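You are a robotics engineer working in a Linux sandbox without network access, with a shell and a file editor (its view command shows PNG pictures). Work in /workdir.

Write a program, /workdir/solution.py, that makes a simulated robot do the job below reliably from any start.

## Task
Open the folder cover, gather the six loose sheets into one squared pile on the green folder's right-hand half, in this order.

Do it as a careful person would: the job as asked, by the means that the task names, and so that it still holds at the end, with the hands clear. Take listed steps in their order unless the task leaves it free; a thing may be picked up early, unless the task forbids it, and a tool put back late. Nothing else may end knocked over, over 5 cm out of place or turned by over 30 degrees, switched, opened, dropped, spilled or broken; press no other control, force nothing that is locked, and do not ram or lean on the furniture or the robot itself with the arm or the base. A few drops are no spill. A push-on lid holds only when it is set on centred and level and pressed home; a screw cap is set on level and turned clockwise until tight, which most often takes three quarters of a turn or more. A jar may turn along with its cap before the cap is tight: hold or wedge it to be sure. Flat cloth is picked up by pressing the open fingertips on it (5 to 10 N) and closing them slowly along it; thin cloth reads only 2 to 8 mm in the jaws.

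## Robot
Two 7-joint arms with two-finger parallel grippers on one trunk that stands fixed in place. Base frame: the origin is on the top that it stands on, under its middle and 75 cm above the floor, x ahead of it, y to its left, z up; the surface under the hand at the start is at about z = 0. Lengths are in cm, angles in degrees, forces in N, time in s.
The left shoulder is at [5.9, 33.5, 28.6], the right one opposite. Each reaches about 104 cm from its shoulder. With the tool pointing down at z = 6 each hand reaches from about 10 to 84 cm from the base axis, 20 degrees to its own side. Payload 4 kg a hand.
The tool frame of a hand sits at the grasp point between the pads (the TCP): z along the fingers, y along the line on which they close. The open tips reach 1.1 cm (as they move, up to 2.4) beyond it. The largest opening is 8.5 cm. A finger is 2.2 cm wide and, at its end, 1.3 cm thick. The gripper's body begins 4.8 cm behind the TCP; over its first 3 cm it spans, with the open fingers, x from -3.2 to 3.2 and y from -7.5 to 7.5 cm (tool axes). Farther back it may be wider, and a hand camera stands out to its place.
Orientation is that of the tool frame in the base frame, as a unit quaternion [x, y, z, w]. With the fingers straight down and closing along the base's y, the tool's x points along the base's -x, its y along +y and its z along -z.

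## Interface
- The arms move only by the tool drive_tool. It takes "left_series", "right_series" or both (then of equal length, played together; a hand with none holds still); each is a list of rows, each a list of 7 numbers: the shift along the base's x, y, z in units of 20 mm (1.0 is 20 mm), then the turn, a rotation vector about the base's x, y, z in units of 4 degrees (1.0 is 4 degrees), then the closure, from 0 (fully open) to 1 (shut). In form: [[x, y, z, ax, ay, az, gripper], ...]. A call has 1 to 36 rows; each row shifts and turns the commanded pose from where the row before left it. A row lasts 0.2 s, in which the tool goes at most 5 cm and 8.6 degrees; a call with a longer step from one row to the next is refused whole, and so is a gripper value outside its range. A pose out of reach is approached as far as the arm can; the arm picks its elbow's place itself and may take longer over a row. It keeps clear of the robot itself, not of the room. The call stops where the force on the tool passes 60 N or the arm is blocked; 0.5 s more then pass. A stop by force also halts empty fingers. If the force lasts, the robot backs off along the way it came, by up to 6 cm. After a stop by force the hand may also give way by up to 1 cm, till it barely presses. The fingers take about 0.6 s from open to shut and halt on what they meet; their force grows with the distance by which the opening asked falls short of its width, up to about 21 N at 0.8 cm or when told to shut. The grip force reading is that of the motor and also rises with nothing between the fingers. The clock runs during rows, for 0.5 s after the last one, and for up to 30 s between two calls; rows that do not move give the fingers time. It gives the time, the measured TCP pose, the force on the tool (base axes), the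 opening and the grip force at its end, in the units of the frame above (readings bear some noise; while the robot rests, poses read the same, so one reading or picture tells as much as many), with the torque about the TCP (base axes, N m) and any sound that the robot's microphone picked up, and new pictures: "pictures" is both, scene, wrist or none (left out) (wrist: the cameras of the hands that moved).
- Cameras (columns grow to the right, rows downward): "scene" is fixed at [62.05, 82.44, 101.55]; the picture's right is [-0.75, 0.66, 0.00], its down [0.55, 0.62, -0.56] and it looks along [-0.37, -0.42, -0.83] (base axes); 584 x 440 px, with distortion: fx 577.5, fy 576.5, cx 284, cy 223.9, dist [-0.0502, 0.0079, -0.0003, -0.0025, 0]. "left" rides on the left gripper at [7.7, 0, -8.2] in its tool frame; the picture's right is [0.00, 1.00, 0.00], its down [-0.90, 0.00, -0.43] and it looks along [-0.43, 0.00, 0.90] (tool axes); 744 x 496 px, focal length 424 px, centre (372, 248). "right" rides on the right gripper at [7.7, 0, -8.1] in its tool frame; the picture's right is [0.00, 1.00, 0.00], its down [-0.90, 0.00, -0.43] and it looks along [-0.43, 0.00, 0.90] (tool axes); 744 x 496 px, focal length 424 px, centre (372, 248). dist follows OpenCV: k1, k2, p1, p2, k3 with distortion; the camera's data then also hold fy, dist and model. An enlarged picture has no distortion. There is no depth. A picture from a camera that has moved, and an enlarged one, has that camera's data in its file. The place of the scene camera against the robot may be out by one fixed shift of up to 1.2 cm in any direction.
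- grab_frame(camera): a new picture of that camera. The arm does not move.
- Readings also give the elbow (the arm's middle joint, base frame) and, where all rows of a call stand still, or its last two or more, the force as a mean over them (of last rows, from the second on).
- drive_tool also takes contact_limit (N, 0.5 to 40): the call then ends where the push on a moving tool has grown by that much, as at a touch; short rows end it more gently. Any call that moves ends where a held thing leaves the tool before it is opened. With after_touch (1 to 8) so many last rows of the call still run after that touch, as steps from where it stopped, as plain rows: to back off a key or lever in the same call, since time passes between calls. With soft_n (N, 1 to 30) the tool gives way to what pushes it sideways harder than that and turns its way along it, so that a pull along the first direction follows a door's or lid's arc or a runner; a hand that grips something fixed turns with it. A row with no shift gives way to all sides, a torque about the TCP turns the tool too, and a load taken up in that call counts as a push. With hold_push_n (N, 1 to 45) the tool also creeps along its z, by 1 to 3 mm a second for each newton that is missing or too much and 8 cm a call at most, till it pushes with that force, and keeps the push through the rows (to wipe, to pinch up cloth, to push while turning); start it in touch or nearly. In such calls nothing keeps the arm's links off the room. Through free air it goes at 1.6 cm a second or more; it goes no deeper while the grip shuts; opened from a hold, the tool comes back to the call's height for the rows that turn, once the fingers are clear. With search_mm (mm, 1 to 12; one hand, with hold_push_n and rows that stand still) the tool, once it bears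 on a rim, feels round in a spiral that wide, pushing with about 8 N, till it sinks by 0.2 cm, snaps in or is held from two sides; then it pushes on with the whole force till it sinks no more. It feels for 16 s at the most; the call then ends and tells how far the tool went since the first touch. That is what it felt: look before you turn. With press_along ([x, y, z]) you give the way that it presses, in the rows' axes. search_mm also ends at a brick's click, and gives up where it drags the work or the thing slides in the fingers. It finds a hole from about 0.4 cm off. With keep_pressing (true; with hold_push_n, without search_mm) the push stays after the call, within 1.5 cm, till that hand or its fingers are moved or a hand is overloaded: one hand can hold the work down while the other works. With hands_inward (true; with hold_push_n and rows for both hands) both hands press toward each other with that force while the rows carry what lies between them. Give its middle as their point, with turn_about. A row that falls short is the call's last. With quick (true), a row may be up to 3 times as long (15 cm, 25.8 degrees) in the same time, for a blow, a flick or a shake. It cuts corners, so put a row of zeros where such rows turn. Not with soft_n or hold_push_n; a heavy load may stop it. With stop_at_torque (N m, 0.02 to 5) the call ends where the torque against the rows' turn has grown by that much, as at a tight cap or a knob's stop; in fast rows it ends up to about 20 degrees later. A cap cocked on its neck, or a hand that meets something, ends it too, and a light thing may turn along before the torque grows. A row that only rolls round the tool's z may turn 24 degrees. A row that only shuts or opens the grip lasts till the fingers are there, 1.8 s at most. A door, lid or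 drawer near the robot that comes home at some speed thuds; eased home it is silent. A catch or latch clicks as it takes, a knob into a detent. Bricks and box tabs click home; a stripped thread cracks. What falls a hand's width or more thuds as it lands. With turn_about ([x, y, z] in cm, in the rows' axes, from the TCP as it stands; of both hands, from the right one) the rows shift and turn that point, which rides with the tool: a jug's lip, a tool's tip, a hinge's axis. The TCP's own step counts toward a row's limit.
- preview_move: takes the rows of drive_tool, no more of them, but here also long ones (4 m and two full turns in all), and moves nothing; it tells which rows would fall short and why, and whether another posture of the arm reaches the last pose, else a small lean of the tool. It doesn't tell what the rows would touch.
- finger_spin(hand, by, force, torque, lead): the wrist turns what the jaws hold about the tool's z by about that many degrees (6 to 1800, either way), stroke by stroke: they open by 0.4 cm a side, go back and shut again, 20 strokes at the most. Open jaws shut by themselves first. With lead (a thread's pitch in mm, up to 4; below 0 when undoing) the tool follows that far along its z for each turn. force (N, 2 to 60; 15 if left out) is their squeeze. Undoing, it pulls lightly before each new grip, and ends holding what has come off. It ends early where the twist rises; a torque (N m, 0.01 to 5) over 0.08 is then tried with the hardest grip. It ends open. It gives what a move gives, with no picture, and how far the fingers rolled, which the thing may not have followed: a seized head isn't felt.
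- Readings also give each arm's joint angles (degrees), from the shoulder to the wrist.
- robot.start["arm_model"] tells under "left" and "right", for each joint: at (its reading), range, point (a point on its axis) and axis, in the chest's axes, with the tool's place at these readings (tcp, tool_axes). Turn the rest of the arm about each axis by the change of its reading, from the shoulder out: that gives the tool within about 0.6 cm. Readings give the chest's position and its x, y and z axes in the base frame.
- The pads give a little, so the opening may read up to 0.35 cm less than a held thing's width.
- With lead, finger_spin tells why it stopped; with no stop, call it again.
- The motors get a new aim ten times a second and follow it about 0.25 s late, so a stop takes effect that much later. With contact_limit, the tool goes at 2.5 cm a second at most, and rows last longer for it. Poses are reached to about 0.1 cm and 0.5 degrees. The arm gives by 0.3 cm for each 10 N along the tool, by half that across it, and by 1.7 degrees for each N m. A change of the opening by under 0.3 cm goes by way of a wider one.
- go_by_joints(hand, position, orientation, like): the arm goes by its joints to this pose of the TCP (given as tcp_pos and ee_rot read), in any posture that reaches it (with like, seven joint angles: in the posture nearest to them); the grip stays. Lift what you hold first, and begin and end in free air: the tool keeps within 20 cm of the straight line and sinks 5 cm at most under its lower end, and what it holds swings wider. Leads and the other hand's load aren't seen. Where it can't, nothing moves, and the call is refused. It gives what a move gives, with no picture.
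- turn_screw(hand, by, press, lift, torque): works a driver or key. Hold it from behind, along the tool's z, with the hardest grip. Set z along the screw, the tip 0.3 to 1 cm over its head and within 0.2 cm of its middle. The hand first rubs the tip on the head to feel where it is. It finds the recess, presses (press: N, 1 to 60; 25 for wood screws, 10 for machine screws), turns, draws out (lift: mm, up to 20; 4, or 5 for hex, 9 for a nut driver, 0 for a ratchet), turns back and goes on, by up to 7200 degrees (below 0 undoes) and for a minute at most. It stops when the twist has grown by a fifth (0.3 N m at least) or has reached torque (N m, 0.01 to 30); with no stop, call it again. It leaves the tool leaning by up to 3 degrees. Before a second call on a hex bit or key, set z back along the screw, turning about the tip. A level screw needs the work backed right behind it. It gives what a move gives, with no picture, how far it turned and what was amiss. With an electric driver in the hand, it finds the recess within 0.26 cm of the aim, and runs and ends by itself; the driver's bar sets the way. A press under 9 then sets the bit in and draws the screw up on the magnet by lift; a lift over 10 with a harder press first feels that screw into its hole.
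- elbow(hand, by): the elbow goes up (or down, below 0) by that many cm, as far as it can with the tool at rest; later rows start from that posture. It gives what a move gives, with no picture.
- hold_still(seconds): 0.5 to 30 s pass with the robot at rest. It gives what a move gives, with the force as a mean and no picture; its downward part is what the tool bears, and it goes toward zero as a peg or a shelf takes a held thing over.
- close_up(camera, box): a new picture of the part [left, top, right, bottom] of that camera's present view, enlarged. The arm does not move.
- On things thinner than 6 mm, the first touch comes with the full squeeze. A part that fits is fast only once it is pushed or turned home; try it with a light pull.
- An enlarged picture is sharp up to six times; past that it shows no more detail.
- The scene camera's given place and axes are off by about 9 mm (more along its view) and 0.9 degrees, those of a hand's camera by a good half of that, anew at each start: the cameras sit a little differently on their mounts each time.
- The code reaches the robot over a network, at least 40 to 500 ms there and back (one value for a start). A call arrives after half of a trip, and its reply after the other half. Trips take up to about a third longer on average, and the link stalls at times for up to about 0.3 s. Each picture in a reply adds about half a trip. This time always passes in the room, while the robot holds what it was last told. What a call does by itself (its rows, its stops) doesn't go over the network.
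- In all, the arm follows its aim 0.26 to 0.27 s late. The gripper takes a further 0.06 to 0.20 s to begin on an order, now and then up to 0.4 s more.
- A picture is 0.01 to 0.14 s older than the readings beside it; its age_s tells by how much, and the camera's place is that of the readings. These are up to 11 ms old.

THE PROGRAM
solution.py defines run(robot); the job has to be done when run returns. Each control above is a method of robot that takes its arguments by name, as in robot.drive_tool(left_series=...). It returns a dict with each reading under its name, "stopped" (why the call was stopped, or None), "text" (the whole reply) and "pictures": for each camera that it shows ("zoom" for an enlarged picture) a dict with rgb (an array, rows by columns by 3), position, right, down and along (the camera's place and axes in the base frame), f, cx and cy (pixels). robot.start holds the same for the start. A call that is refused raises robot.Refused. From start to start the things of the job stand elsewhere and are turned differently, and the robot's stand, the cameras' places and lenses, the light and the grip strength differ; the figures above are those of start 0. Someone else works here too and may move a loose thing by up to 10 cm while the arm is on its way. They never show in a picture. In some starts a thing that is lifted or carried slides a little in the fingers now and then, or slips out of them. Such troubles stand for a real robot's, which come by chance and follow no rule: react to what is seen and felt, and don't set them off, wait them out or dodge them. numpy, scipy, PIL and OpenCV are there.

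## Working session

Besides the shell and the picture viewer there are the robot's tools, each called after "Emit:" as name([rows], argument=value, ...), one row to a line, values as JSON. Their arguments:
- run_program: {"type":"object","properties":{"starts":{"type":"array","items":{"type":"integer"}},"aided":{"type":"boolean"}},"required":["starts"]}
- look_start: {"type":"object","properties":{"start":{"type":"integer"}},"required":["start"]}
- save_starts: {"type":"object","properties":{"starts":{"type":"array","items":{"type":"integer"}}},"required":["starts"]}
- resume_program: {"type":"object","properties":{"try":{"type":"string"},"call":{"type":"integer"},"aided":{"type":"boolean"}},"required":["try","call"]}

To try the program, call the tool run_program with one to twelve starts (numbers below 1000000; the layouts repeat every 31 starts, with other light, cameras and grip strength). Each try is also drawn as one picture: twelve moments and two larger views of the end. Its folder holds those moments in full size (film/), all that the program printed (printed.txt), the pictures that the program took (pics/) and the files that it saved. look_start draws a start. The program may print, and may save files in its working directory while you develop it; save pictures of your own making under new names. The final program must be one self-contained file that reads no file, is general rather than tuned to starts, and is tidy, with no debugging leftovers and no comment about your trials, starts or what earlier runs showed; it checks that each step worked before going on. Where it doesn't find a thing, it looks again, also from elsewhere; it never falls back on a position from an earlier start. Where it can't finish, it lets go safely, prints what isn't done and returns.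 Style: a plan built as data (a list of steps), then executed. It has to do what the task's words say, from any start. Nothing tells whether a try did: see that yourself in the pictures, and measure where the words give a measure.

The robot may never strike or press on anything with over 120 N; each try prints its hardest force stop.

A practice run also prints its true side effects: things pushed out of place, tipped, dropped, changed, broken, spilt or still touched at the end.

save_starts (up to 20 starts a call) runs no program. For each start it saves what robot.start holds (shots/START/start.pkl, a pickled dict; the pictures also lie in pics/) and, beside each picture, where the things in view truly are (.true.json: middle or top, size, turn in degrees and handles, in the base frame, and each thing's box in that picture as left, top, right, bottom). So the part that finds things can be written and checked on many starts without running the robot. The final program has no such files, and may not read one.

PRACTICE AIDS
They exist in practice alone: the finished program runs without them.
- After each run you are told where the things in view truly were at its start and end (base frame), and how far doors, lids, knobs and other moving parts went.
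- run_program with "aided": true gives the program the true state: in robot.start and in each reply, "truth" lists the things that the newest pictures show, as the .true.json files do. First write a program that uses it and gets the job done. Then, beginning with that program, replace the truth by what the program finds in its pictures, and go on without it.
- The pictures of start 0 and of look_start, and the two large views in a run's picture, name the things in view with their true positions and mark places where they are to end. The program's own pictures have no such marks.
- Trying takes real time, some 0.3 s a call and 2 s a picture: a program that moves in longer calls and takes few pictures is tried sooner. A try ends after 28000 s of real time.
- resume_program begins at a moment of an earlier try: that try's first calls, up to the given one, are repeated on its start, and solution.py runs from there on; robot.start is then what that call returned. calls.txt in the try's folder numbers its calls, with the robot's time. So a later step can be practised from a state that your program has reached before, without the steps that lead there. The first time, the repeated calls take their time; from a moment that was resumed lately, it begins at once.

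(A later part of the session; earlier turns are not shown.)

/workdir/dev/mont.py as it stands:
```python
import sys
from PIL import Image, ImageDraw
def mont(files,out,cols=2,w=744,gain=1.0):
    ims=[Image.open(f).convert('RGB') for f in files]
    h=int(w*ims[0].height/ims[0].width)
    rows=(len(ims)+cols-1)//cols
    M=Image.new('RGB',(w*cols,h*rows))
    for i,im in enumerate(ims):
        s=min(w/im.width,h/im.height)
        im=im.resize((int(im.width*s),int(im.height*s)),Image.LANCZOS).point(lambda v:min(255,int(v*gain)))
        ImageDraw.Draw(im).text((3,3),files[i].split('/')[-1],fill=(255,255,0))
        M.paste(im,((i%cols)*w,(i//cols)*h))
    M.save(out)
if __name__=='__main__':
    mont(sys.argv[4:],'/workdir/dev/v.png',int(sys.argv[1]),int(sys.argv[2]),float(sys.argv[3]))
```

View /workdir/dev/v.png

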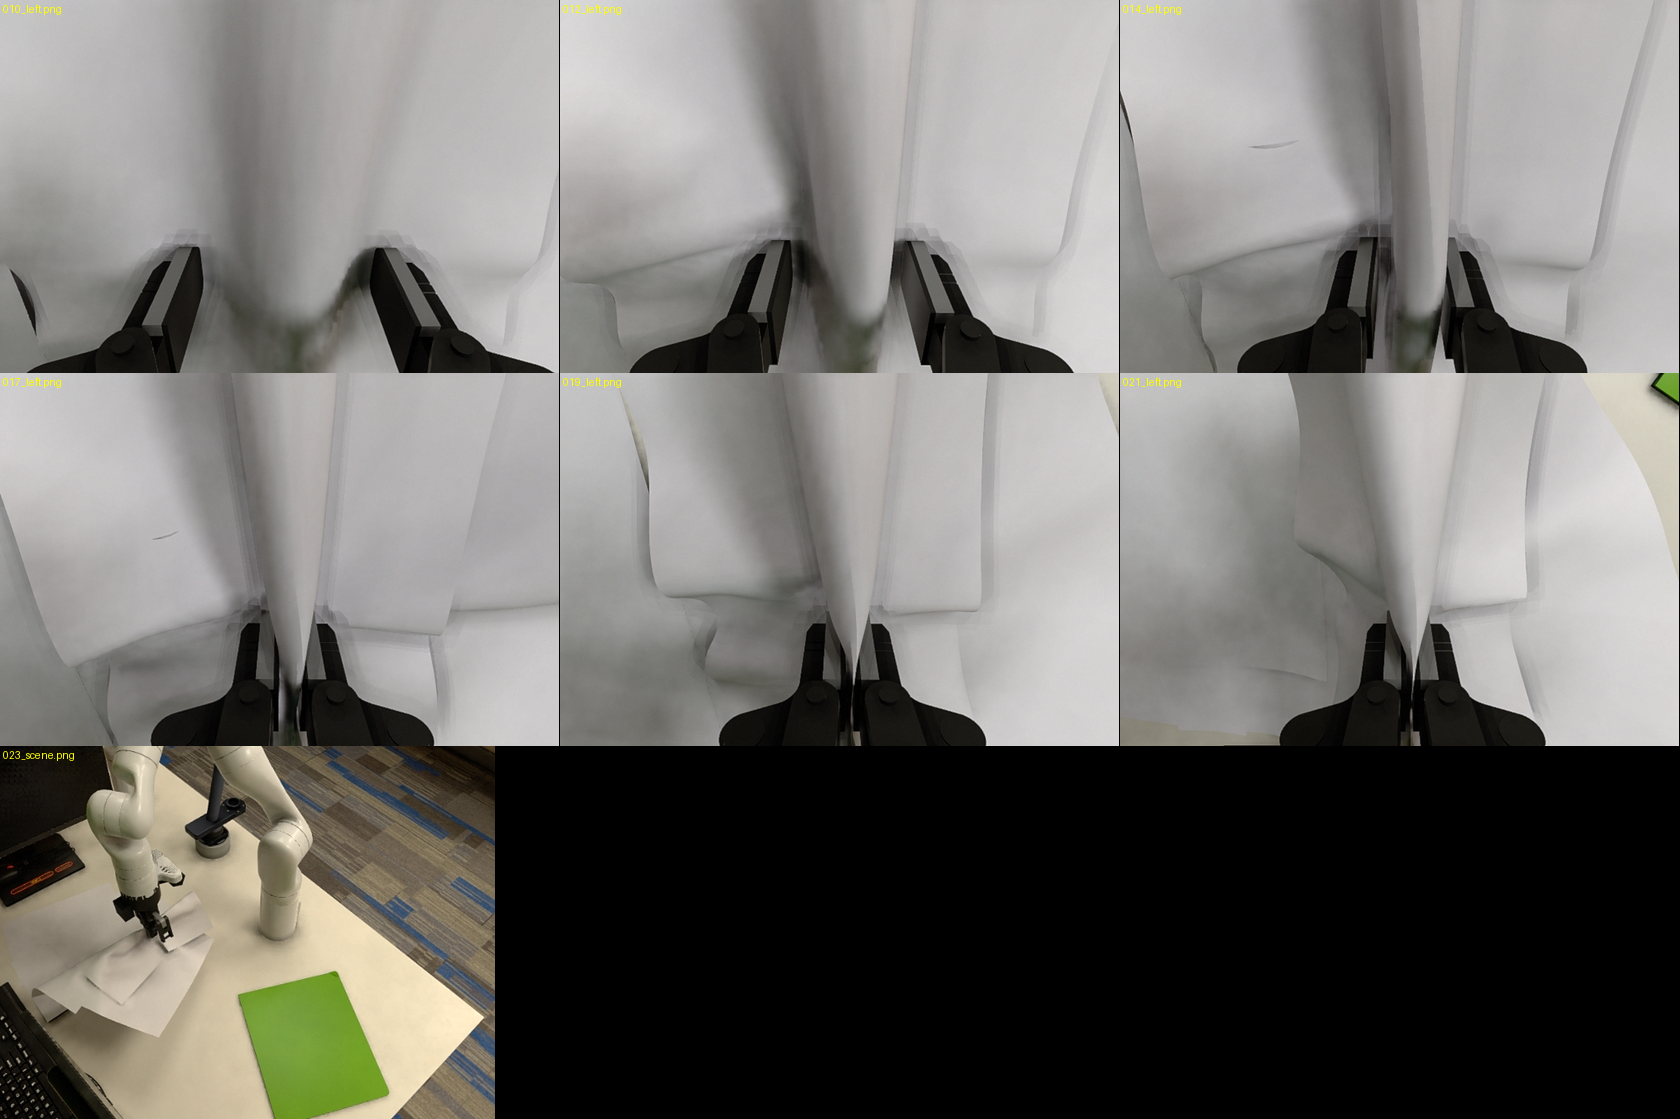

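```bash
cd /workdir && cat > dev/lib1.py <<'E'
import numpy as np, cv2, time, pickle, os, fcntl
from scipy.spatial.transform import Rotation as Rot
SH={'left':np.array([6.0,33.0]),'right':np.array([6.0,-33.0])}
def U(a): a=np.radians(a); return np.array([np.cos(a),np.sin(a)])
def ang(v): return float(np.degrees(np.arctan2(v[1],v[0])))
def down(yaw=0.0, lean=0.0, roll=0.0):
    return Rot.from_euler('z',yaw,degrees=True)*Rot.from_quat([0,1,0,0])*Rot.from_euler('y',lean,degrees=True)*Rot.from_euler('x',roll,degrees=True)
def unwrap(h,p,yaw):
    az=ang(np.asarray(p[:2])-SH[h]); return az-180+((yaw-az)%360-180)
def ticket():
    with open('/workdir/dev/counter','r+') as f:
        fcntl.flock(f,fcntl.LOCK_EX); n=int(f.read() or 0); f.seek(0); f.write(str(n+1)); f.truncate()
    return n
class Bot:
    """keeps the commanded pose [x,y,z,yaw,lean,roll,grip]"""
    def __init__(s,robot):
        s.r=robot; s.last=robot.start; s.c={}; s.truth=robot.start.get('truth')
        for h in SH:
            p=s.pos(h); e=(s.rot(h)*Rot.from_quat([0,1,0,0]).inv()).as_euler('ZYX',degrees=True)
            s.c[h]=np.array([*p,unwrap(h,p,e[0]),e[1],-e[2],0.0])
    def pos(s,h): return np.array(s.last[h+'_tcp_pos'],float)
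    def rot(s,h): return Rot.from_quat(s.last[h+'_ee_rot'])
    def force(s,h): return np.array(s.last.get(h+'_mean force',s.last[h+'_contact_force']),float)
    def show(s,h,tag=''):
        l=s.last
        print(tag,h[0],'t',l['time_s'],'p',l[h+'_tcp_pos'],'cmd',np.round(s.c[h],2).tolist(),'F',s.force(h).tolist(),'open',l[h+'_opening'],'gf',l[h+'_grasp_force'],'el',l[h+'_elbow'],'stop',(l['stopped'] or '')[:60],'wall %.0f'%(time.time()%10000))
    def rows(s,h,way,step=4.0,turn=8.0,sync=True):
        c=s.c[h].copy(); out=[]
        p,r=(s.pos(h),s.rot(h)) if sync else (c[:3],down(*c[3:6]))
        for w in way:
            w=dict(w); d=c.copy()
            if 'p' in w: d[:len(w['p'])]=w['p']
            if 'd' in w: d[:3]+=w['d']
            for k,i in (('z',2),('yaw',3),('lean',4),('roll',5),('g',6)):
                if k in w: d[i]=w[k]
            if 'yaw' in w and not w.get('raw'): d[3]=unwrap(h,d,d[3])
            n=max(w.get('n',1),int(np.ceil(max(np.linalg.norm(d[:3]-c[:3])/step,np.linalg.norm(d[3:6]-c[3:6])/turn))))
            for i in range(n):
                e=c+(d-c)*(i+1)/n; r2=down(*e[3:6])
                out.append([*((e[:3]-p)/2),*((r2*r.inv()).as_rotvec(degrees=True)/4),min(1,max(0,e[6]))]); p,r=e[:3],r2
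            c=d
        s.c[h]=c
        return [[float(x) for x in o] for o in out]
    def play(s,h,rows,**kw):
        for i in range(0,len(rows),36):
            s.last=s.r.drive_tool(**{h+'_series':rows[i:i+36]},**kw)
            if s.last['stopped']: break
        if s.last['stopped'] or 'hold_push_n' in kw: s.c[h][:3]=s.pos(h)
        return s.last
    def path(s,h,way,step=4.0,turn=8.0,sync=True,**kw): return s.play(h,s.rows(h,way,step,turn,sync),**kw)
    def go(s,h,**w): return s.path(h,[w])
    def touch(s,h,z,lim=2,n=6): return s.path(h,[dict(z=z,n=n)],contact_limit=lim)
    def pic(s,cam):
        o=s.r.grab_frame(camera=cam); s.truth=o.get('truth'); return o['pictures'][cam]
def proj(p,P):
    d=np.asarray(P,float)-p['position']; z=d@p['along']
    return np.stack([p['cx']+p['f']*(d@p['right'])/z, p['cy']+p['f']*(d@p['down'])/z],-1)
def zoom_at(robot,cam,p,P,k=6):
    H,W=p['rgb'].shape[:2]
    u,v=proj(p,P); w,h=W/k/2,H/k/2
    u=np.clip(u,w,W-w); v=np.clip(v,h,H-h)
    return robot.close_up(camera=cam,box=[int(u-w),int(v-h),int(u+w),int(v+h)])['pictures']['zoom']
def sheetpose(t):
    c=np.array(t['corners'])[:,:2]; e=[c[1]-c[0]+c[2]-c[3],c[2]-c[1]+c[3]-c[0]]; l=sorted(np.linalg.norm(x)/2 for x in e); e=max(e,key=np.linalg.norm)
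    return c.mean(0),(ang(e)+90)%180-90,l
def sheets(tr,tag=''):
    o=[]
    for t in tr or []:
        if t['name']=='sheet of paper':
            c,a,l=sheetpose(t); o.append('(%.2f %.2f a%.1f %.1fx%.1f z%.1f)'%(*c,a,*l,t['top_z']))
    print('   ',tag,' '.join(o))
def folder(tr,tag=''):
    o=[]
    for t in tr or []:
        if t['name']=='folder cover': o+=['cover',t['now'],t['pivot'],t['handles']]
        if t['name']=='green folder': o+=['base',t['centre'],t['yaw'],t['tilt']]
    print('   ',tag,*o)
def tipz(g): return np.interp(g,[0,.25,.5,.75,1],[1.05,1.78,2.22,2.42,2.42])
E
cat > solution.py <<'E'
exec(open('/workdir/dev/lib1.py').read())
def park(b): b.go('right',p=[25,-10,52])
def expA(b,robot):
    h='left'; park(b)
    b.go(h,p=[25,24,25],yaw=-180); b.go(h,p=[25.5,2.3,8],yaw=2.5); b.go(h,z=2); b.show(h)
    b.touch(h,0.5); b.show(h,'touch')
    b.path(h,[dict(n=1),dict(g=1,n=12)],hold_push_n=4); b.show(h,'pinched'); b.pic('scene'); sheets(b.truth); b.pic(h)
    b.go(h,d=[0,0,12],n=8); b.show(h); b.pic('scene'); sheets(b.truth); b.pic(h)
    b.go(h,p=[28,40,20],yaw=-200,raw=1); b.go(h,p=[28.3,71.6,14],yaw=-116,raw=1);b.pic('scene'); sheets(b.truth)
    b.go(h,z=3.3,n=10); b.show(h); b.pic('scene'); sheets(b.truth); b.pic(h)
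    b.go(h,g=0,z=2.3,n=10); b.show(h); b.pic(h); b.go(h,z=25); b.pic('scene'); sheets(b.truth); b.pic(h)
    robot.hold_still(seconds=2); b.pic('scene'); sheets(b.truth); print([t for t in b.truth if t['name'].startswith('sheet')])
def expB(b,robot):
    h='left'; park(b)
    # drag top sheet by its single-layer end
    b.go(h,p=[25,24,25],yaw=-180); b.go(h,p=[25.5,2.3,8],yaw=-177.5); b.go(h,z=2); b.touch(h,0.5)
    b.path(h,[dict(n=1),dict(d=[-6,0,0],n=8)],hold_push_n=3); b.show(h,'drag top'); b.go(h,z=6); b.pic('scene'); sheets(b.truth)
    # drag bottom sheet out
    b.go(h,p=[48,39,6],yaw=-80); b.go(h,z=2); b.touch(h,0.5)
    b.path(h,[dict(n=1),dict(d=[0,5,0],n=8)],hold_push_n=3); b.show(h,'drag bottom'); b.go(h,z=6); b.pic('scene'); sheets(b.truth)
    # light drag on several layers
    b.go(h,p=[42,24,6],yaw=-180); b.go(h,z=2); b.touch(h,0.5,lim=1)
    b.path(h,[dict(n=1),dict(d=[-4,0,0],n=8)],hold_push_n=1); b.show(h,'drag multi'); b.go(h,z=6); b.pic('scene'); sheets(b.truth)
def expC(b,robot):
    h='left'
    n=U(154); E=np.array([11.7,65.8])
    # finger on the outer side; closing direction along n
    p=E+n*(1.0-4.27)
    b.go(h,p=[*p,10],yaw=-116); b.go(h,z=2.5); b.touch(h,0.3); b.show(h,'touch cover'); b.pic(h)
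    b.go(h,z=4); p=E+n*(1.0+2.2)
    b.go(h,p=[*p,4],g=1,n=4); b.touch(h,1.5); b.show(h,'touch table'); z0=b.pos(h)[2]
    b.go(h,z=z0+0.22); b.show(h); b.pic(h)
    for k in range(4):
        b.go(h,d=[*(-n*0.6),0],n=3); b.show(h); b.pic(h); folder(b.truth)
    for k in range(4):
        b.go(h,d=[*(-n*0.3),1],n=3); b.show(h); b.pic(h); folder(b.truth)
def expD(b,robot):
    h='left'; park(b)
    # push edges with closed fingertips
    b.go(h,p=[25,24,25],yaw=-180,g=1); b.go(h,p=[19,2.3,8],yaw=-177.5); b.go(h,z=3.2); b.touch(h,1.5); b.show(h)
    b.path(h,[dict(n=1),dict(d=[6,0,0],n=12)],hold_push_n=2); b.show(h,'push'); b.pic(h); sheets(b.truth); b.go(h,z=6); b.pic('scene'); sheets(b.truth)
    b.go(h,p=[44,46,6],yaw=-80); b.go(h,z=3.2); b.touch(h,1.5); b.show(h)
    b.path(h,[dict(n=1),dict(d=[1,-6,0],n=12)],hold_push_n=2); b.show(h,'push'); b.pic(h); b.go(h,z=6); b.pic('scene'); sheets(b.truth)
def run(robot):
    b=Bot(robot); k=ticket(); print('exp',k,time.ctime()); sheets(b.truth)
    [expA,expB,expC,expD][k](b,robot); print(time.ctime())
E
echo -n 0 > dev/counter
```

```text
(no output)
```

Emit:
run_program(starts=[0,31,62,93], aided=true)

```text
start 0: the program ran to its end; ended at 44 s after 24 calls; force stops 0; side effects: none; picture: runs/007_start0/film.png
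truly, at the start (base frame, cm): folder cover middle [22.9, 60.3, 0.4], turned to -0.3 degrees (shut 0.0, open 180.0); sheet of paper middle [42.8, 31.5, 0.0]; sheet of paper middle [46.6, 16.7, 0.0]; sheet of paper middle [47.9, -4.7, 0.0]; sheet of paper middle [48.2, 5.4, 0.1]; sheet of paper middle [38.0, 23.5, 0.1]; sheet of paper middle [37.9, 2.8, 0.1]; green folder middle [22.3, 60.6, 0.3], turned 154.0 degrees; right monitor screen middle [42.0, -24.8, 25.2], turned to 1.6 degrees (shut 0.0, open 12.0); right monitor dimmer key middle [24.7, -21.9, 11.8], slid to -0.0 (shut 0.0, open 0.2); right monitor brighter key middle [22.5, -21.8, 11.7], slid to -0.0 (shut 0.0, open 0.2); right monitor power key middle [19.9, -21.7, 11.6], slid to -0.0 (shut 0.0, open 0.2); left monitor screen middle [63.6, 65.4, 25.3], turned to 0.0 degrees (shut 0.0, open 12.0)
truly, at the end (base frame, cm): folder cover middle [22.9, 60.3, 0.4], turned to -0.3 degrees (shut 0.0, open 180.0); sheet of paper middle [42.8, 31.4, 0.0]; sheet of paper middle [46.6, 16.6, 0.0]; sheet of paper middle [47.9, -4.8, 0.0]; sheet of paper middle [48.1, 5.3, 0.1]; sheet of paper middle [37.8, 23.4, 0.1]; sheet of paper middle [26.1, 60.7, 1.8]; green folder middle [22.3, 60.6, 0.3], turned 154.0 degrees; right monitor screen middle [42.0, -24.8, 25.2], turned to 1.6 degrees (shut 0.0, open 12.0); left monitor screen middle [63.6, 65.4, 25.3], turned to 0.0 degrees (shut 0.0, open 12.0); right monitor dimmer key middle [24.7, -21.9, 11.8], slid to -0.0 (shut 0.0, open 0.2); right monitor brighter key middle [22.5, -21.8, 11.7], slid to -0.0 (shut 0.0, open 0.2); right monitor power key middle [19.9, -21.7, 11.6], slid to -0.0 (shut 0.0, open 0.2)
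truly, parts that move: folder cover turns from 0 (shut) to 180 (open) degrees: -0.3 at the start, -0.3 to -0.3 on the way, -0.3 at the end; right monitor screen turns from 0 (shut) to 12 (open) degrees: 1.6 at the start, 1.6 to 1.6 on the way, 1.6 at the end; right monitor dimmer key slides from 0 (shut) to 2 (open) mm: -0 at the start, -0 to -0 on the way, -0 at the end; right monitor brighter key slides from 0 (shut) to 2 (open) mm: -0 at the start, -0 to -0 on the way, -0 at the end; right monitor power key slides from 0 (shut) to 2 (open) mm: -0 at the start, -0 to -0 on the way, -0 at the end; left monitor screen turns from 0 (shut) to 12 (open) degrees: 0 at the start, 0 to 0 on the way, 0 at the end; left monitor power key slides from 0 (shut) to 2 (open) mm: -0 at the start, -0 to -0 on the way, -0 at the end; left monitor brighter key slides from 0 (shut) to 2 (open) mm: -0 at the start, -0 to -0 on the way, -0 at the end
58, 2.21, 14.39] cmd [25.63, 2.09, 14.64, -357.5, -0.11, -0.11, 1.0] F [0.2, -1.1, 0.3] open 0.2 gf 18.5 el [21.79, 25.04, 66.57] stop  wall 4623
     (42.80 31.40 a9.5 21.0x29.7 z0.1) (46.58 16.62 a12.0 21.0x29.7 z0.1) (47.88 -4.80 a-7.0 21.0x29.7 z0.1) (48.15 5.28 a2.6 21.0x29.7 z0.2) (37.85 23.45 a0.6 21.0x29.7 z0.2) (31.95 2.88 a2.5 16.0x17.1 z15.8)
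     (42.80 31.40 a9.5 21.0x29.7 z0.1) (46.58 16.62 a12.0 21.0x29.7 z0.1) (47.88 -4.80 a-7.0 21.0x29.7 z0.1) (48.15 5.28 a2.6 21.0x29.7 z0.2) (37.85 23.45 a0.6 21.0x29.7 z0.2) (25.30 65.20 a71.2 14.5x22.7 z14.3)
 l t 35.2 p [28.27, 71.77, 3.24] cmd [28.3, 71.6, 3.3, -116.0, -0.11, -0.11, 1.0] F [0.8, -0.8, 2.8] open 0.2 gf 18.4 el [25.17, 53.88, 59.5] stop  wall 4672
     (42.80 31.40 a9.5 21.0x29.7 z0.1) (46.58 16.62 a12.0 21.0x29.7 z0.1) (47.88 -4.80 a-7.0 21.0x29.7 z0.1) (48.15 5.28 a2.6 21.0x29.7 z0.2) (37.85 23.45 a0.6 21.0x29.7 z0.2) (25.60 62.53 a71.2 16.0x27.3 z4.9)
 l t 38.6 p [28.35, 71.56, 2.47] cmd [28.3, 71.6, 2.3, -116.0, -0.11, -0.11, 0.0] F [0.9, 0.3, 0.7] open 8.52 gf 0.0 el [25.31, 54.14, 59.25] stop  wall 4682
     (42.80 31.40 a9.5 21.0x29.7 z0.1) (46.58 16.62 a12.0 21.0x29.7 z0.1) (47.88 -4.80 a-7.0 21.0x29.7 z0.1) (48.15 5.28 a2.6 21.0x29.7 z0.2) (37.85 23.45 a0.6 21.0x29.7 z0.2) (26.15 60.68 a66.3 17.9x28.3 z4.6)
     (42.80 31.40 a9.5 21.0x29.7 z0.1) (46.58 16.62 a12.0 21.0x29.7 z0.1) (47.88 -4.80 a-7.0 21.0x29.7 z0.1) (48.15 5.28 a2.6 21.0x29.7 z0.2) (37.85 23.45 a0.6 21.0x29.7 z0.2) (26.15 60.68 a66.3 17.9x28.3 z4.6)
[{'name': 'sheet of paper', 'centre': [42.8, 31.4, 0.0], 'corners': [[59.2, 23.5, 0.0], [55.7, 44.2, 0.0], [26.4, 39.3, 0.0], [29.9, 18.6, 0.0]], 'top_z': 0.1}, {'name': 'sheet of paper', 'centre': [46.6, 16.6, 0.0], 'corners': [[63.3, 9.4, 0.0], [58.9, 30.0, 0.0], [29.9, 23.8, 0.1], [34.2, 3.3, 0.0]], 'top_z': 0.1}, {'name': 'sheet of paper', 'centre': [47.9, -4.8, 0.0], 'corners': [[63.9, 3.8, 0.0], [34.4, 7.4, 0.1], [31.9, -13.4, 0.1], [61.3, -17.0, 0.0]], 'top_z': 0.1}, {'name': 'sheet of paper', 'centre': [48.1, 5.3, 0.1], 'corners': [[63.5, -4.5, 0.1], [62.5, 16.4, 0.1], [32.8, 15.1, 0.1], [33.8, -5.9, 0.1]], 'top_z': 0.2}, {'name':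 'sheet of paper', 'centre': [37.8, 23.4, 0.1], 'corners': [[52.8, 13.1, 0.2], [52.6, 34.1, 0.1], [22.9, 33.8, 0.0], [23.1, 12.8, 0.0]], 'top_z': 0.2}, {'name': 'sheet of paper', 'centre': [26.1, 60.7, 1.8], 'corners': [[38.3, 69.8, 0.6], [25.4, 77.5, 1.4], [10.9, 51.9, 0.5], [30.0, 43.5, 0.1]], 'top_z': 4.6}]
Mon Dec 21 06:31:30 2026

start 31: the program ran to its end; ended at 30 s after 16 calls; force stops 0; side effects: none; picture: runs/007_start31/film.png
truly, at the start (base frame, cm): folder cover middle [22.9, 60.3, 0.4], turned to -0.3 degrees (shut 0.0, open 180.0); sheet of paper middle [42.8, 31.5, 0.0]; sheet of paper middle [46.6, 16.7, 0.0]; sheet of paper middle [47.9, -4.7, 0.0]; sheet of paper middle [48.2, 5.4, 0.1]; sheet of paper middle [38.0, 23.5, 0.1]; sheet of paper middle [37.9, 2.8, 0.1]; green folder middle [22.3, 60.6, 0.3], turned 154.0 degrees; right monitor screen middle [42.0, -24.8, 25.2], turned to 1.6 degrees (shut 0.0, open 12.0); right monitor dimmer key middle [24.7, -21.9, 11.8], slid to -0.0 (shut 0.0, open 0.2); right monitor brighter key middle [22.5, -21.8, 11.7], slid to -0.0 (shut 0.0, open 0.2); right monitor power key middle [19.9, -21.7, 11.6], slid to -0.0 (shut 0.0, open 0.2)
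truly, at the end (base frame, cm): folder cover middle [22.9, 60.3, 0.4], turned to -0.3 degrees (shut 0.0, open 180.0); sheet of paper middle [42.6, 27.9, 0.0]; sheet of paper middle [46.6, 16.7, 0.1]; sheet of paper middle [48.2, -4.7, 0.0]; sheet of paper middle [48.4, 5.4, 0.1]; sheet of paper middle [38.0, 23.4, 0.1]; sheet of paper middle [40.9, 2.7, 0.1]; green folder middle [22.3, 60.6, 0.3], turned 154.0 degrees; left monitor power key middle [62.6, 42.7, 12.5], slid to -0.0 (shut 0.0, open 0.2); left mouse right button middle [64.0, 47.6, 2.2], slid to -0.0 (shut 0.0, open 0.1); left mouse wheel middle [65.0, 46.3, 1.9], turned to 0.0 degrees (shut 0.0, open 360.0); left mouse left button middle [66.6, 46.0, 2.2], slid to -0.0 (shut 0.0, open 0.1); left computer mouse middle [66.8, 49.0, 1.6], turned -123.0 degrees; alt key middle [70.1, 43.2, 4.1], slid to -0.0 (shut 0.0, open 0.3); space key middle [70.1, 36.1, 4.1], slid to -0.0 (shut 0.0, open 0.3); fn key middle [70.1, 45.5, 4.1], slid to -0.0 (shut 0.0, open 0.3)
truly, parts that move: folder cover turns from 0 (shut) to 180 (open) degrees: -0.3 at the start, -0.3 to -0.3 on the way, -0.3 at the end; right monitor screen turns from 0 (shut) to 12 (open) degrees: 1.6 at the start, 1.6 to 1.6 on the way, 1.6 at the end; right monitor dimmer key slides from 0 (shut) to 2 (open) mm: -0 at the start, -0 to -0 on the way, -0 at the end; right monitor brighter key slides from 0 (shut) to 2 (open) mm: -0 at the start, -0 to -0 on the way, -0 at the end; right monitor power key slides from 0 (shut) to 2 (open) mm: -0 at the start, -0 to -0 on the way, -0 at the end; left monitor power key slides from 0 (shut) to 2 (open) mm: -0 at the start, -0 to -0 on the way, -0 at the end; left monitor brighter key slides from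 0 (shut) to 2 (open) mm: -0 at the start, -0 to -0 on the way, -0 at the end; right mouse right button slides from 0 (shut) to 1 (open) mm: -0 at the start, -0 to -0 on the way, -0 at the end
exp 3 Mon Dec 21 06:29:20 2026
     (42.80 31.50 a9.5 21.0x29.7 z0.1) (46.60 16.70 a12.1 21.1x29.7 z0.1) (47.90 -4.70 a-7.0 20.9x29.7 z0.1) (48.20 5.40 a2.5 20.9x29.7 z0.1) (38.00 23.50 a1.9 21.0x29.7 z0.2) (37.90 2.80 a2.5 20.9x29.7 z0.2)
 l t 13.6 p [18.96, 2.42, 2.38] cmd [18.96, 2.42, 2.38, -177.5, 0.0, -0.0, 1.0] F [0.0, 0.1, 0.5] open 0.02 gf 29.7 el [23.25, 14.45, 62.19] stop stopped in row 5 (left hand): the force on the tool changed  wall 4573
push l t 16.9 p [24.99, 2.26, 2.48] cmd [24.99, 2.26, 2.48, -177.5, 0.0, -0.0, 1.0] F [-1.9, -0.8, 3.7] open 0.02 gf 29.8 el [27.15, 16.82, 61.03] stop  wall 4582
     (42.80 31.50 a9.5 21.0x29.7 z0.1) (46.65 16.70 a12.3 21.0x29.7 z0.1) (48.20 -4.70 a-6.4 21.0x29.7 z0.1) (48.38 5.43 a3.2 21.0x29.7 z0.1) (38.02 23.45 a2.3 20.9x29.7 z0.2) (40.95 2.65 a1.7 21.0x29.7 z0.2)
     (42.80 31.50 a9.5 21.0x29.7 z0.1) (46.65 16.70 a12.3 21.0x29.7 z0.1) (48.20 -4.70 a-6.4 21.0x29.7 z0.1) (48.38 5.40 a3.1 21.0x29.7 z0.1) (38.02 23.45 a2.3 20.9x29.7 z0.2) (40.90 2.67 a1.4 21.0x29.7 z0.2)
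 l t 25.3 p [44.19, 45.87, 2.34] cmd [44.19, 45.87, 2.34, -80.0, 0.0, -0.0, 1.0] F [-0.3, -0.3, 1.6] open 0.02 gf 29.7 el [29.57, 45.75, 61.21] stop stopped in row 5 (left hand): the force on the tool changed  wall 4593
push l t 28.6 p [45.04, 40.01, 2.4] cmd [45.04, 40.01, 2.4, -80.0, 0.0, -0.0, 1.0] F [0.5, 3.1, 3.3] open 0.02 gf 30.0 el [31.04, 41.27, 61.41] stop  wall 4601
     (42.65 27.85 a6.2 21.0x29.7 z0.1) (46.65 16.70 a12.3 21.0x29.7 z0.1) (48.20 -4.70 a-6.4 21.0x29.7 z0.1) (48.38 5.43 a3.2 21.0x29.7 z0.1) (38.00 23.43 a2.4 21.0x29.7 z0.2) (40.93 2.65 a1.5 20.9x29.7 z0.2)
Mon Dec 21 06:30:05 2026

start 62: the program ran to its end; ended at 21 s after 25 calls; force stops 0; side effects: none; picture: runs/007_start62/film.png
truly, at the start (base frame, cm): folder cover middle [22.9, 60.3, 0.4], turned to -0.3 degrees (shut 0.0, open 180.0); sheet of paper middle [42.8, 31.5, 0.0]; sheet of paper middle [46.6, 16.7, 0.0]; sheet of paper middle [47.9, -4.7, 0.0]; sheet of paper middle [48.2, 5.4, 0.1]; sheet of paper middle [38.0, 23.5, 0.1]; sheet of paper middle [37.9, 2.8, 0.1]; green folder middle [22.3, 60.6, 0.3], turned 154.0 degrees; right monitor screen middle [42.0, -24.8, 25.2], turned to 1.6 degrees (shut 0.0, open 12.0); right monitor dimmer key middle [24.7, -21.9, 11.8], slid to -0.0 (shut 0.0, open 0.2); right monitor brighter key middle [22.5, -21.8, 11.7], slid to -0.0 (shut 0.0, open 0.2)
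truly, at the end (base frame, cm): folder cover middle [23.6, 60.1, 0.4], turned to -0.3 degrees (shut 0.0, open 180.0); sheet of paper middle [42.8, 31.5, 0.0]; sheet of paper middle [46.6, 16.7, 0.0]; sheet of paper middle [47.9, -4.7, 0.0]; sheet of paper middle [48.2, 5.4, 0.1]; sheet of paper middle [38.0, 23.5, 0.1]; sheet of paper middle [37.9, 2.8, 0.1]; green folder middle [23.0, 60.3, 0.3], turned 154.0 degrees; right monitor screen middle [42.0, -24.8, 25.2], turned to 1.6 degrees (shut 0.0, open 12.0); right monitor dimmer key middle [24.7, -21.9, 11.8], slid to -0.0 (shut 0.0, open 0.2); right monitor brighter key middle [22.5, -21.8, 11.7], slid to -0.0 (shut 0.0, open 0.2)
truly, parts that move: folder cover turns from 0 (shut) to 180 (open) degrees: -0.3 at the start, -0.3 to -0.3 on the way, -0.3 at the end; right monitor screen turns from 0 (shut) to 12 (open) degrees: 1.6 at the start, 1.6 to 1.6 on the way, 1.6 at the end; right monitor dimmer key slides from 0 (shut) to 2 (open) mm: -0 at the start, -0 to -0 on the way, -0 at the end; right monitor brighter key slides from 0 (shut) to 2 (open) mm: -0 at the start, -0 to -0 on the way, -0 at the end; folder cover turns from 0 (shut) to 180 (open) degrees: -0.3 at the start, -0.3 to -0.3 on the way, -0.3 at the end; folder cover turns from 0 (shut) to 180 (open) degrees: -0.3 at the start, -0.3 to -0.3 on the way, -0.3 at the end
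-0.0, 0.0] F [-0.5, 0.8, 1.1] open 8.5 gf 0.0 el [10.9, 57.13, 62.94] stop stopped in row 5 (left hand): the force on the tool changed  wall 4567
touch table l t 10.2 p [9.15, 67.3, 2.41] cmd [9.15, 67.3, 2.41, -116.0, 0.11, -0.0, 1.0] F [0.3, 0.6, 0.7] open 0.0 gf 27.2 el [5.56, 56.86, 62.99] stop stopped in row 6 (left hand): the force on the tool changed  wall 4571
 l t 10.9 p [9.04, 67.2, 2.64] cmd [9.15, 67.3, 2.63, -116.0, 0.11, -0.0, 1.0] F [-0.4, 0.6, 0.2] open 0.0 gf 27.0 el [5.44, 56.93, 63.09] stop  wall 4572
 l t 12.2 p [9.72, 67.12, 2.6] cmd [9.69, 67.04, 2.63, -116.0, 0.11, -0.0, 1.0] F [1.1, -0.7, 0.2] open 0.0 gf 26.8 el [5.66, 56.92, 62.94] stop  wall 4574
     cover -0.3 [33.3, 55.2, 0.3] [[11.7, 65.8, 0.4]] base [22.3, 60.6, 0.3] 154.0 0
 l t 13.5 p [10.07, 66.7, 2.64] cmd [10.23, 66.77, 2.63, -116.0, 0.11, -0.0, 1.0] F [-0.2, -0.3, 0.0] open 0.0 gf 27.5 el [6.36, 56.85, 63.1] stop  wall 4576
     cover -0.3 [33.3, 55.2, 0.3] [[11.7, 65.8, 0.4]] base [22.3, 60.6, 0.3] 154.0 0
 l t 14.7 p [10.71, 66.44, 2.66] cmd [10.77, 66.51, 2.63, -116.0, 0.11, -0.0, 1.0] F [-1.7, 0.5, 1.9] open 0.0 gf 26.8 el [7.36, 56.63, 63.09] stop  wall 4579
     cover -0.3 [33.5, 55.1, 0.3] [[11.9, 65.8, 0.4]] base [22.5, 60.5, 0.3] 154.0 0
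 l t 16.0 p [11.48, 66.32, 2.85] cmd [11.31, 66.25, 2.63, -116.0, 0.11, -0.0, 1.0] F [-1.5, 0.8, 5.0] open 0.0 gf 27.0 el [7.35, 56.68, 63.55] stop  wall 4581
     cover -0.3 [34.0, 54.9, 0.3] [[12.4, 65.7, 0.4]] base [23.0, 60.4, 0.3] 154.0 0
 l t 17.3 p [11.56, 66.08, 3.36] cmd [11.58, 66.12, 3.63, -116.0, 0.11, -0.0, 1.0] F [0.3, -0.1, -0.2] open 0.0 gf 27.0 el [7.05, 56.03, 63.88] stop  wall 4584
     cover -0.3 [34.0, 54.9, 0.3] [[12.4, 65.6, 0.4]] base [23.0, 60.3, 0.3] 154.0 0
 l t 18.6 p [11.78, 66.04, 4.53] cmd [11.85, 65.98, 4.63, -116.0, 0.11, -0.0, 1.0] F [0.2, 0.2, -0.3] open 0.0 gf 27.3 el [6.88, 54.61, 64.67] stop  wall 4586
     cover -0.3 [34.0, 54.9, 0.3] [[12.4, 65.6, 0.4]] base [23.0, 60.3, 0.3] 154.0 0
 l t 19.8 p [12.22, 65.91, 5.74] cmd [12.12, 65.85, 5.63, -116.0, 0.11, -0.0, 1.0] F [-0.9, -0.2, 0.2] open 0.0 gf 26.9 el [7.25, 53.65, 65.28] stop  wall 4588
     cover -0.3 [34.0, 54.9, 0.3] [[12.4, 65.6, 0.4]] base [23.0, 60.3, 0.3] 154.0 0
 l t 21.1 p [12.47, 65.64, 6.65] cmd [12.39, 65.72, 6.63, -116.0, 0.11, -0.0, 1.0] F [0.7, 0.1, 0.9] open 0.0 gf 26.5 el [7.17, 52.77, 66.05] stop  wall 4590
     cover -0.3 [34.0, 54.9, 0.3] [[12.4, 65.6, 0.4]] base [23.0, 60.3, 0.3] 154.0 0
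Mon Dec 21 06:29:50 2026

start 93: the program ran to its end; ended at 39 s after 20 calls; force stops 0; side effects: none; picture: runs/007_start93/film.png
truly, at the start (base frame, cm): folder cover middle [22.9, 60.3, 0.4], turned to -0.3 degrees (shut 0.0, open 180.0); sheet of paper middle [42.8, 31.5, 0.0]; sheet of paper middle [46.6, 16.7, 0.0]; sheet of paper middle [47.9, -4.7, 0.0]; sheet of paper middle [48.2, 5.4, 0.1]; sheet of paper middle [38.0, 23.5, 0.1]; sheet of paper middle [37.9, 2.8, 0.1]; green folder middle [22.3, 60.6, 0.3], turned 154.0 degrees; right monitor screen middle [42.0, -24.8, 25.2], turned to 1.6 degrees (shut 0.0, open 12.0); right monitor dimmer key middle [24.7, -21.9, 11.8], slid to -0.0 (shut 0.0, open 0.2); right monitor brighter key middle [22.5, -21.8, 11.7], slid to -0.0 (shut 0.0, open 0.2); right monitor power key middle [19.9, -21.7, 11.6], slid to -0.0 (shut 0.0, open 0.2)
truly, at the end (base frame, cm): folder cover middle [22.9, 60.3, 0.4], turned to -0.3 degrees (shut 0.0, open 180.0); sheet of paper middle [42.3, 34.8, 0.2]; sheet of paper middle [42.9, 17.0, 0.0]; sheet of paper middle [45.8, -4.2, 0.0]; sheet of paper middle [45.3, 5.9, 0.1]; sheet of paper middle [33.9, 24.1, 0.1]; sheet of paper middle [29.3, 1.9, 0.1]; green folder middle [22.3, 60.6, 0.3], turned 154.0 degrees; left monitor power key middle [62.6, 42.7, 12.5], slid to -0.0 (shut 0.0, open 0.2); menu key middle [70.1, 24.2, 4.1], slid to -0.0 (shut 0.0, open 0.3); right ctrl key middle [70.1, 21.9, 4.1], slid to -0.0 (shut 0.0, open 0.3); sym key middle [70.1, 26.6, 4.1], slid to -0.0 (shut 0.0, open 0.3); left key middle [70.1, 19.3, 4.1], slid to -0.0 (shut 0.0, open 0.3); right alt key middle [70.1, 29.0, 4.1], slid to -0.0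 (shut 0.0, open 0.3); down key middle [70.1, 17.4, 4.1], slid to -0.0 (shut 0.0, open 0.3); left monitor brighter key middle [62.4, 45.3, 12.5], slid to -0.0 (shut 0.0, open 0.2)
truly, parts that move: folder cover turns from 0 (shut) to 180 (open) degrees: -0.3 at the start, -0.3 to -0.3 on the way, -0.3 at the end; right monitor screen turns from 0 (shut) to 12 (open) degrees: 1.6 at the start, 1.6 to 1.6 on the way, 1.6 at the end; right monitor dimmer key slides from 0 (shut) to 2 (open) mm: -0 at the start, -0 to -0 on the way, -0 at the end; right monitor brighter key slides from 0 (shut) to 2 (open) mm: -0 at the start, -0 to -0 on the way, -0 at the end; right monitor power key slides from 0 (shut) to 2 (open) mm: -0 at the start, -0 to -0 on the way, -0 at the end; left monitor power key slides from 0 (shut) to 2 (open) mm: -0 at the start, -0 to -0 on the way, -0 at the end; right mouse right button slides from 0 (shut) to 1 (open) mm: -0 at the start, -0 to -0 on the way, -0 at the end; left monitor brighter key slides from 0 (shut) to 2 (open) mm: -0 at the start, -0 to -0 on the way, -0 at the end
exp 1 Mon Dec 21 06:29:19 2026
     (42.80 31.50 a9.5 21.0x29.7 z0.1) (46.60 16.68 a12.0 21.0x29.6 z0.1) (47.90 -4.70 a-7.0 20.9x29.7 z0.1) (48.20 5.38 a2.4 21.0x29.7 z0.1) (38.00 23.50 a1.9 21.0x29.7 z0.2) (37.90 2.80 a2.5 20.9x29.7 z0.2)
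drag top l t 16.6 p [19.69, 2.37, 1.12] cmd [19.69, 2.37, 1.12, -177.5, 0.0, -0.0, 0.0] F [1.3, 0.4, 3.2] open 8.53 gf 0.2 el [24.01, 13.6, 61.22] stop  wall 4583
     (42.80 31.50 a9.5 21.0x29.7 z0.1) (46.60 16.68 a12.0 21.0x29.6 z0.1) (47.90 -4.70 a-7.0 20.9x29.7 z0.1) (48.20 5.38 a2.4 21.0x29.7 z0.1) (38.00 23.50 a1.9 21.0x29.7 z0.2) (31.90 2.65 a2.1 21.0x29.7 z0.2)
drag bottom l t 27.4 p [47.99, 44.05, 1.12] cmd [47.99, 44.05, 1.12, -80.0, 0.0, -0.0, 0.0] F [1.5, -0.2, 3.3] open 8.53 gf 0.7 el [32.1, 45.0, 59.11] stop  wall 4601
     (43.25 36.18 a10.6 20.7x29.2 z1.8) (46.62 16.68 a12.0 21.0x29.7 z0.1) (47.90 -4.70 a-7.0 20.9x29.7 z0.1) (48.20 5.38 a2.4 21.0x29.7 z0.1) (37.80 24.07 a0.9 21.0x29.7 z0.5) (31.90 2.67 a2.0 21.0x29.7 z0.2)
drag multi l t 37.7 p [37.91, 24.02, 1.14] cmd [37.91, 24.02, 1.14, -180.0, 0.0, -0.0, 0.0] F [0.9, 0.2, 1.0] open 8.53 gf 0.1 el [32.91, 35.94, 60.91] stop  wall 4622
     (42.38 34.77 a0.1 20.8x29.3 z1.9) (42.88 17.00 a15.6 21.0x29.7 z0.1) (45.80 -4.20 a-2.5 20.9x29.7 z0.1) (45.30 5.90 a7.0 20.9x29.7 z0.1) (33.95 24.10 a0.0 21.0x29.7 z0.3) (29.25 1.90 a6.6 20.9x29.7 z0.2)
Mon Dec 21 06:30:29 2026
```

```bash
cd /workdir/runs/007_start0/pics; ls *.png | tr '\n' ' '; python3 ../../../dev/mont.py 3 560 1.4 $(ls *.png | tail -n +4 | head -11 | sed -n '1p;2p;3p;5p;6p;7p;8p;9p;10p')
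```

```text
000_left.png 000_right.png 000_scene.png 010_scene.png 011_left.png 013_scene.png 014_left.png 018_scene.png 020_scene.png 021_left.png 023_left.png 026_scene.png 027_left.png 029_scene.png 
```

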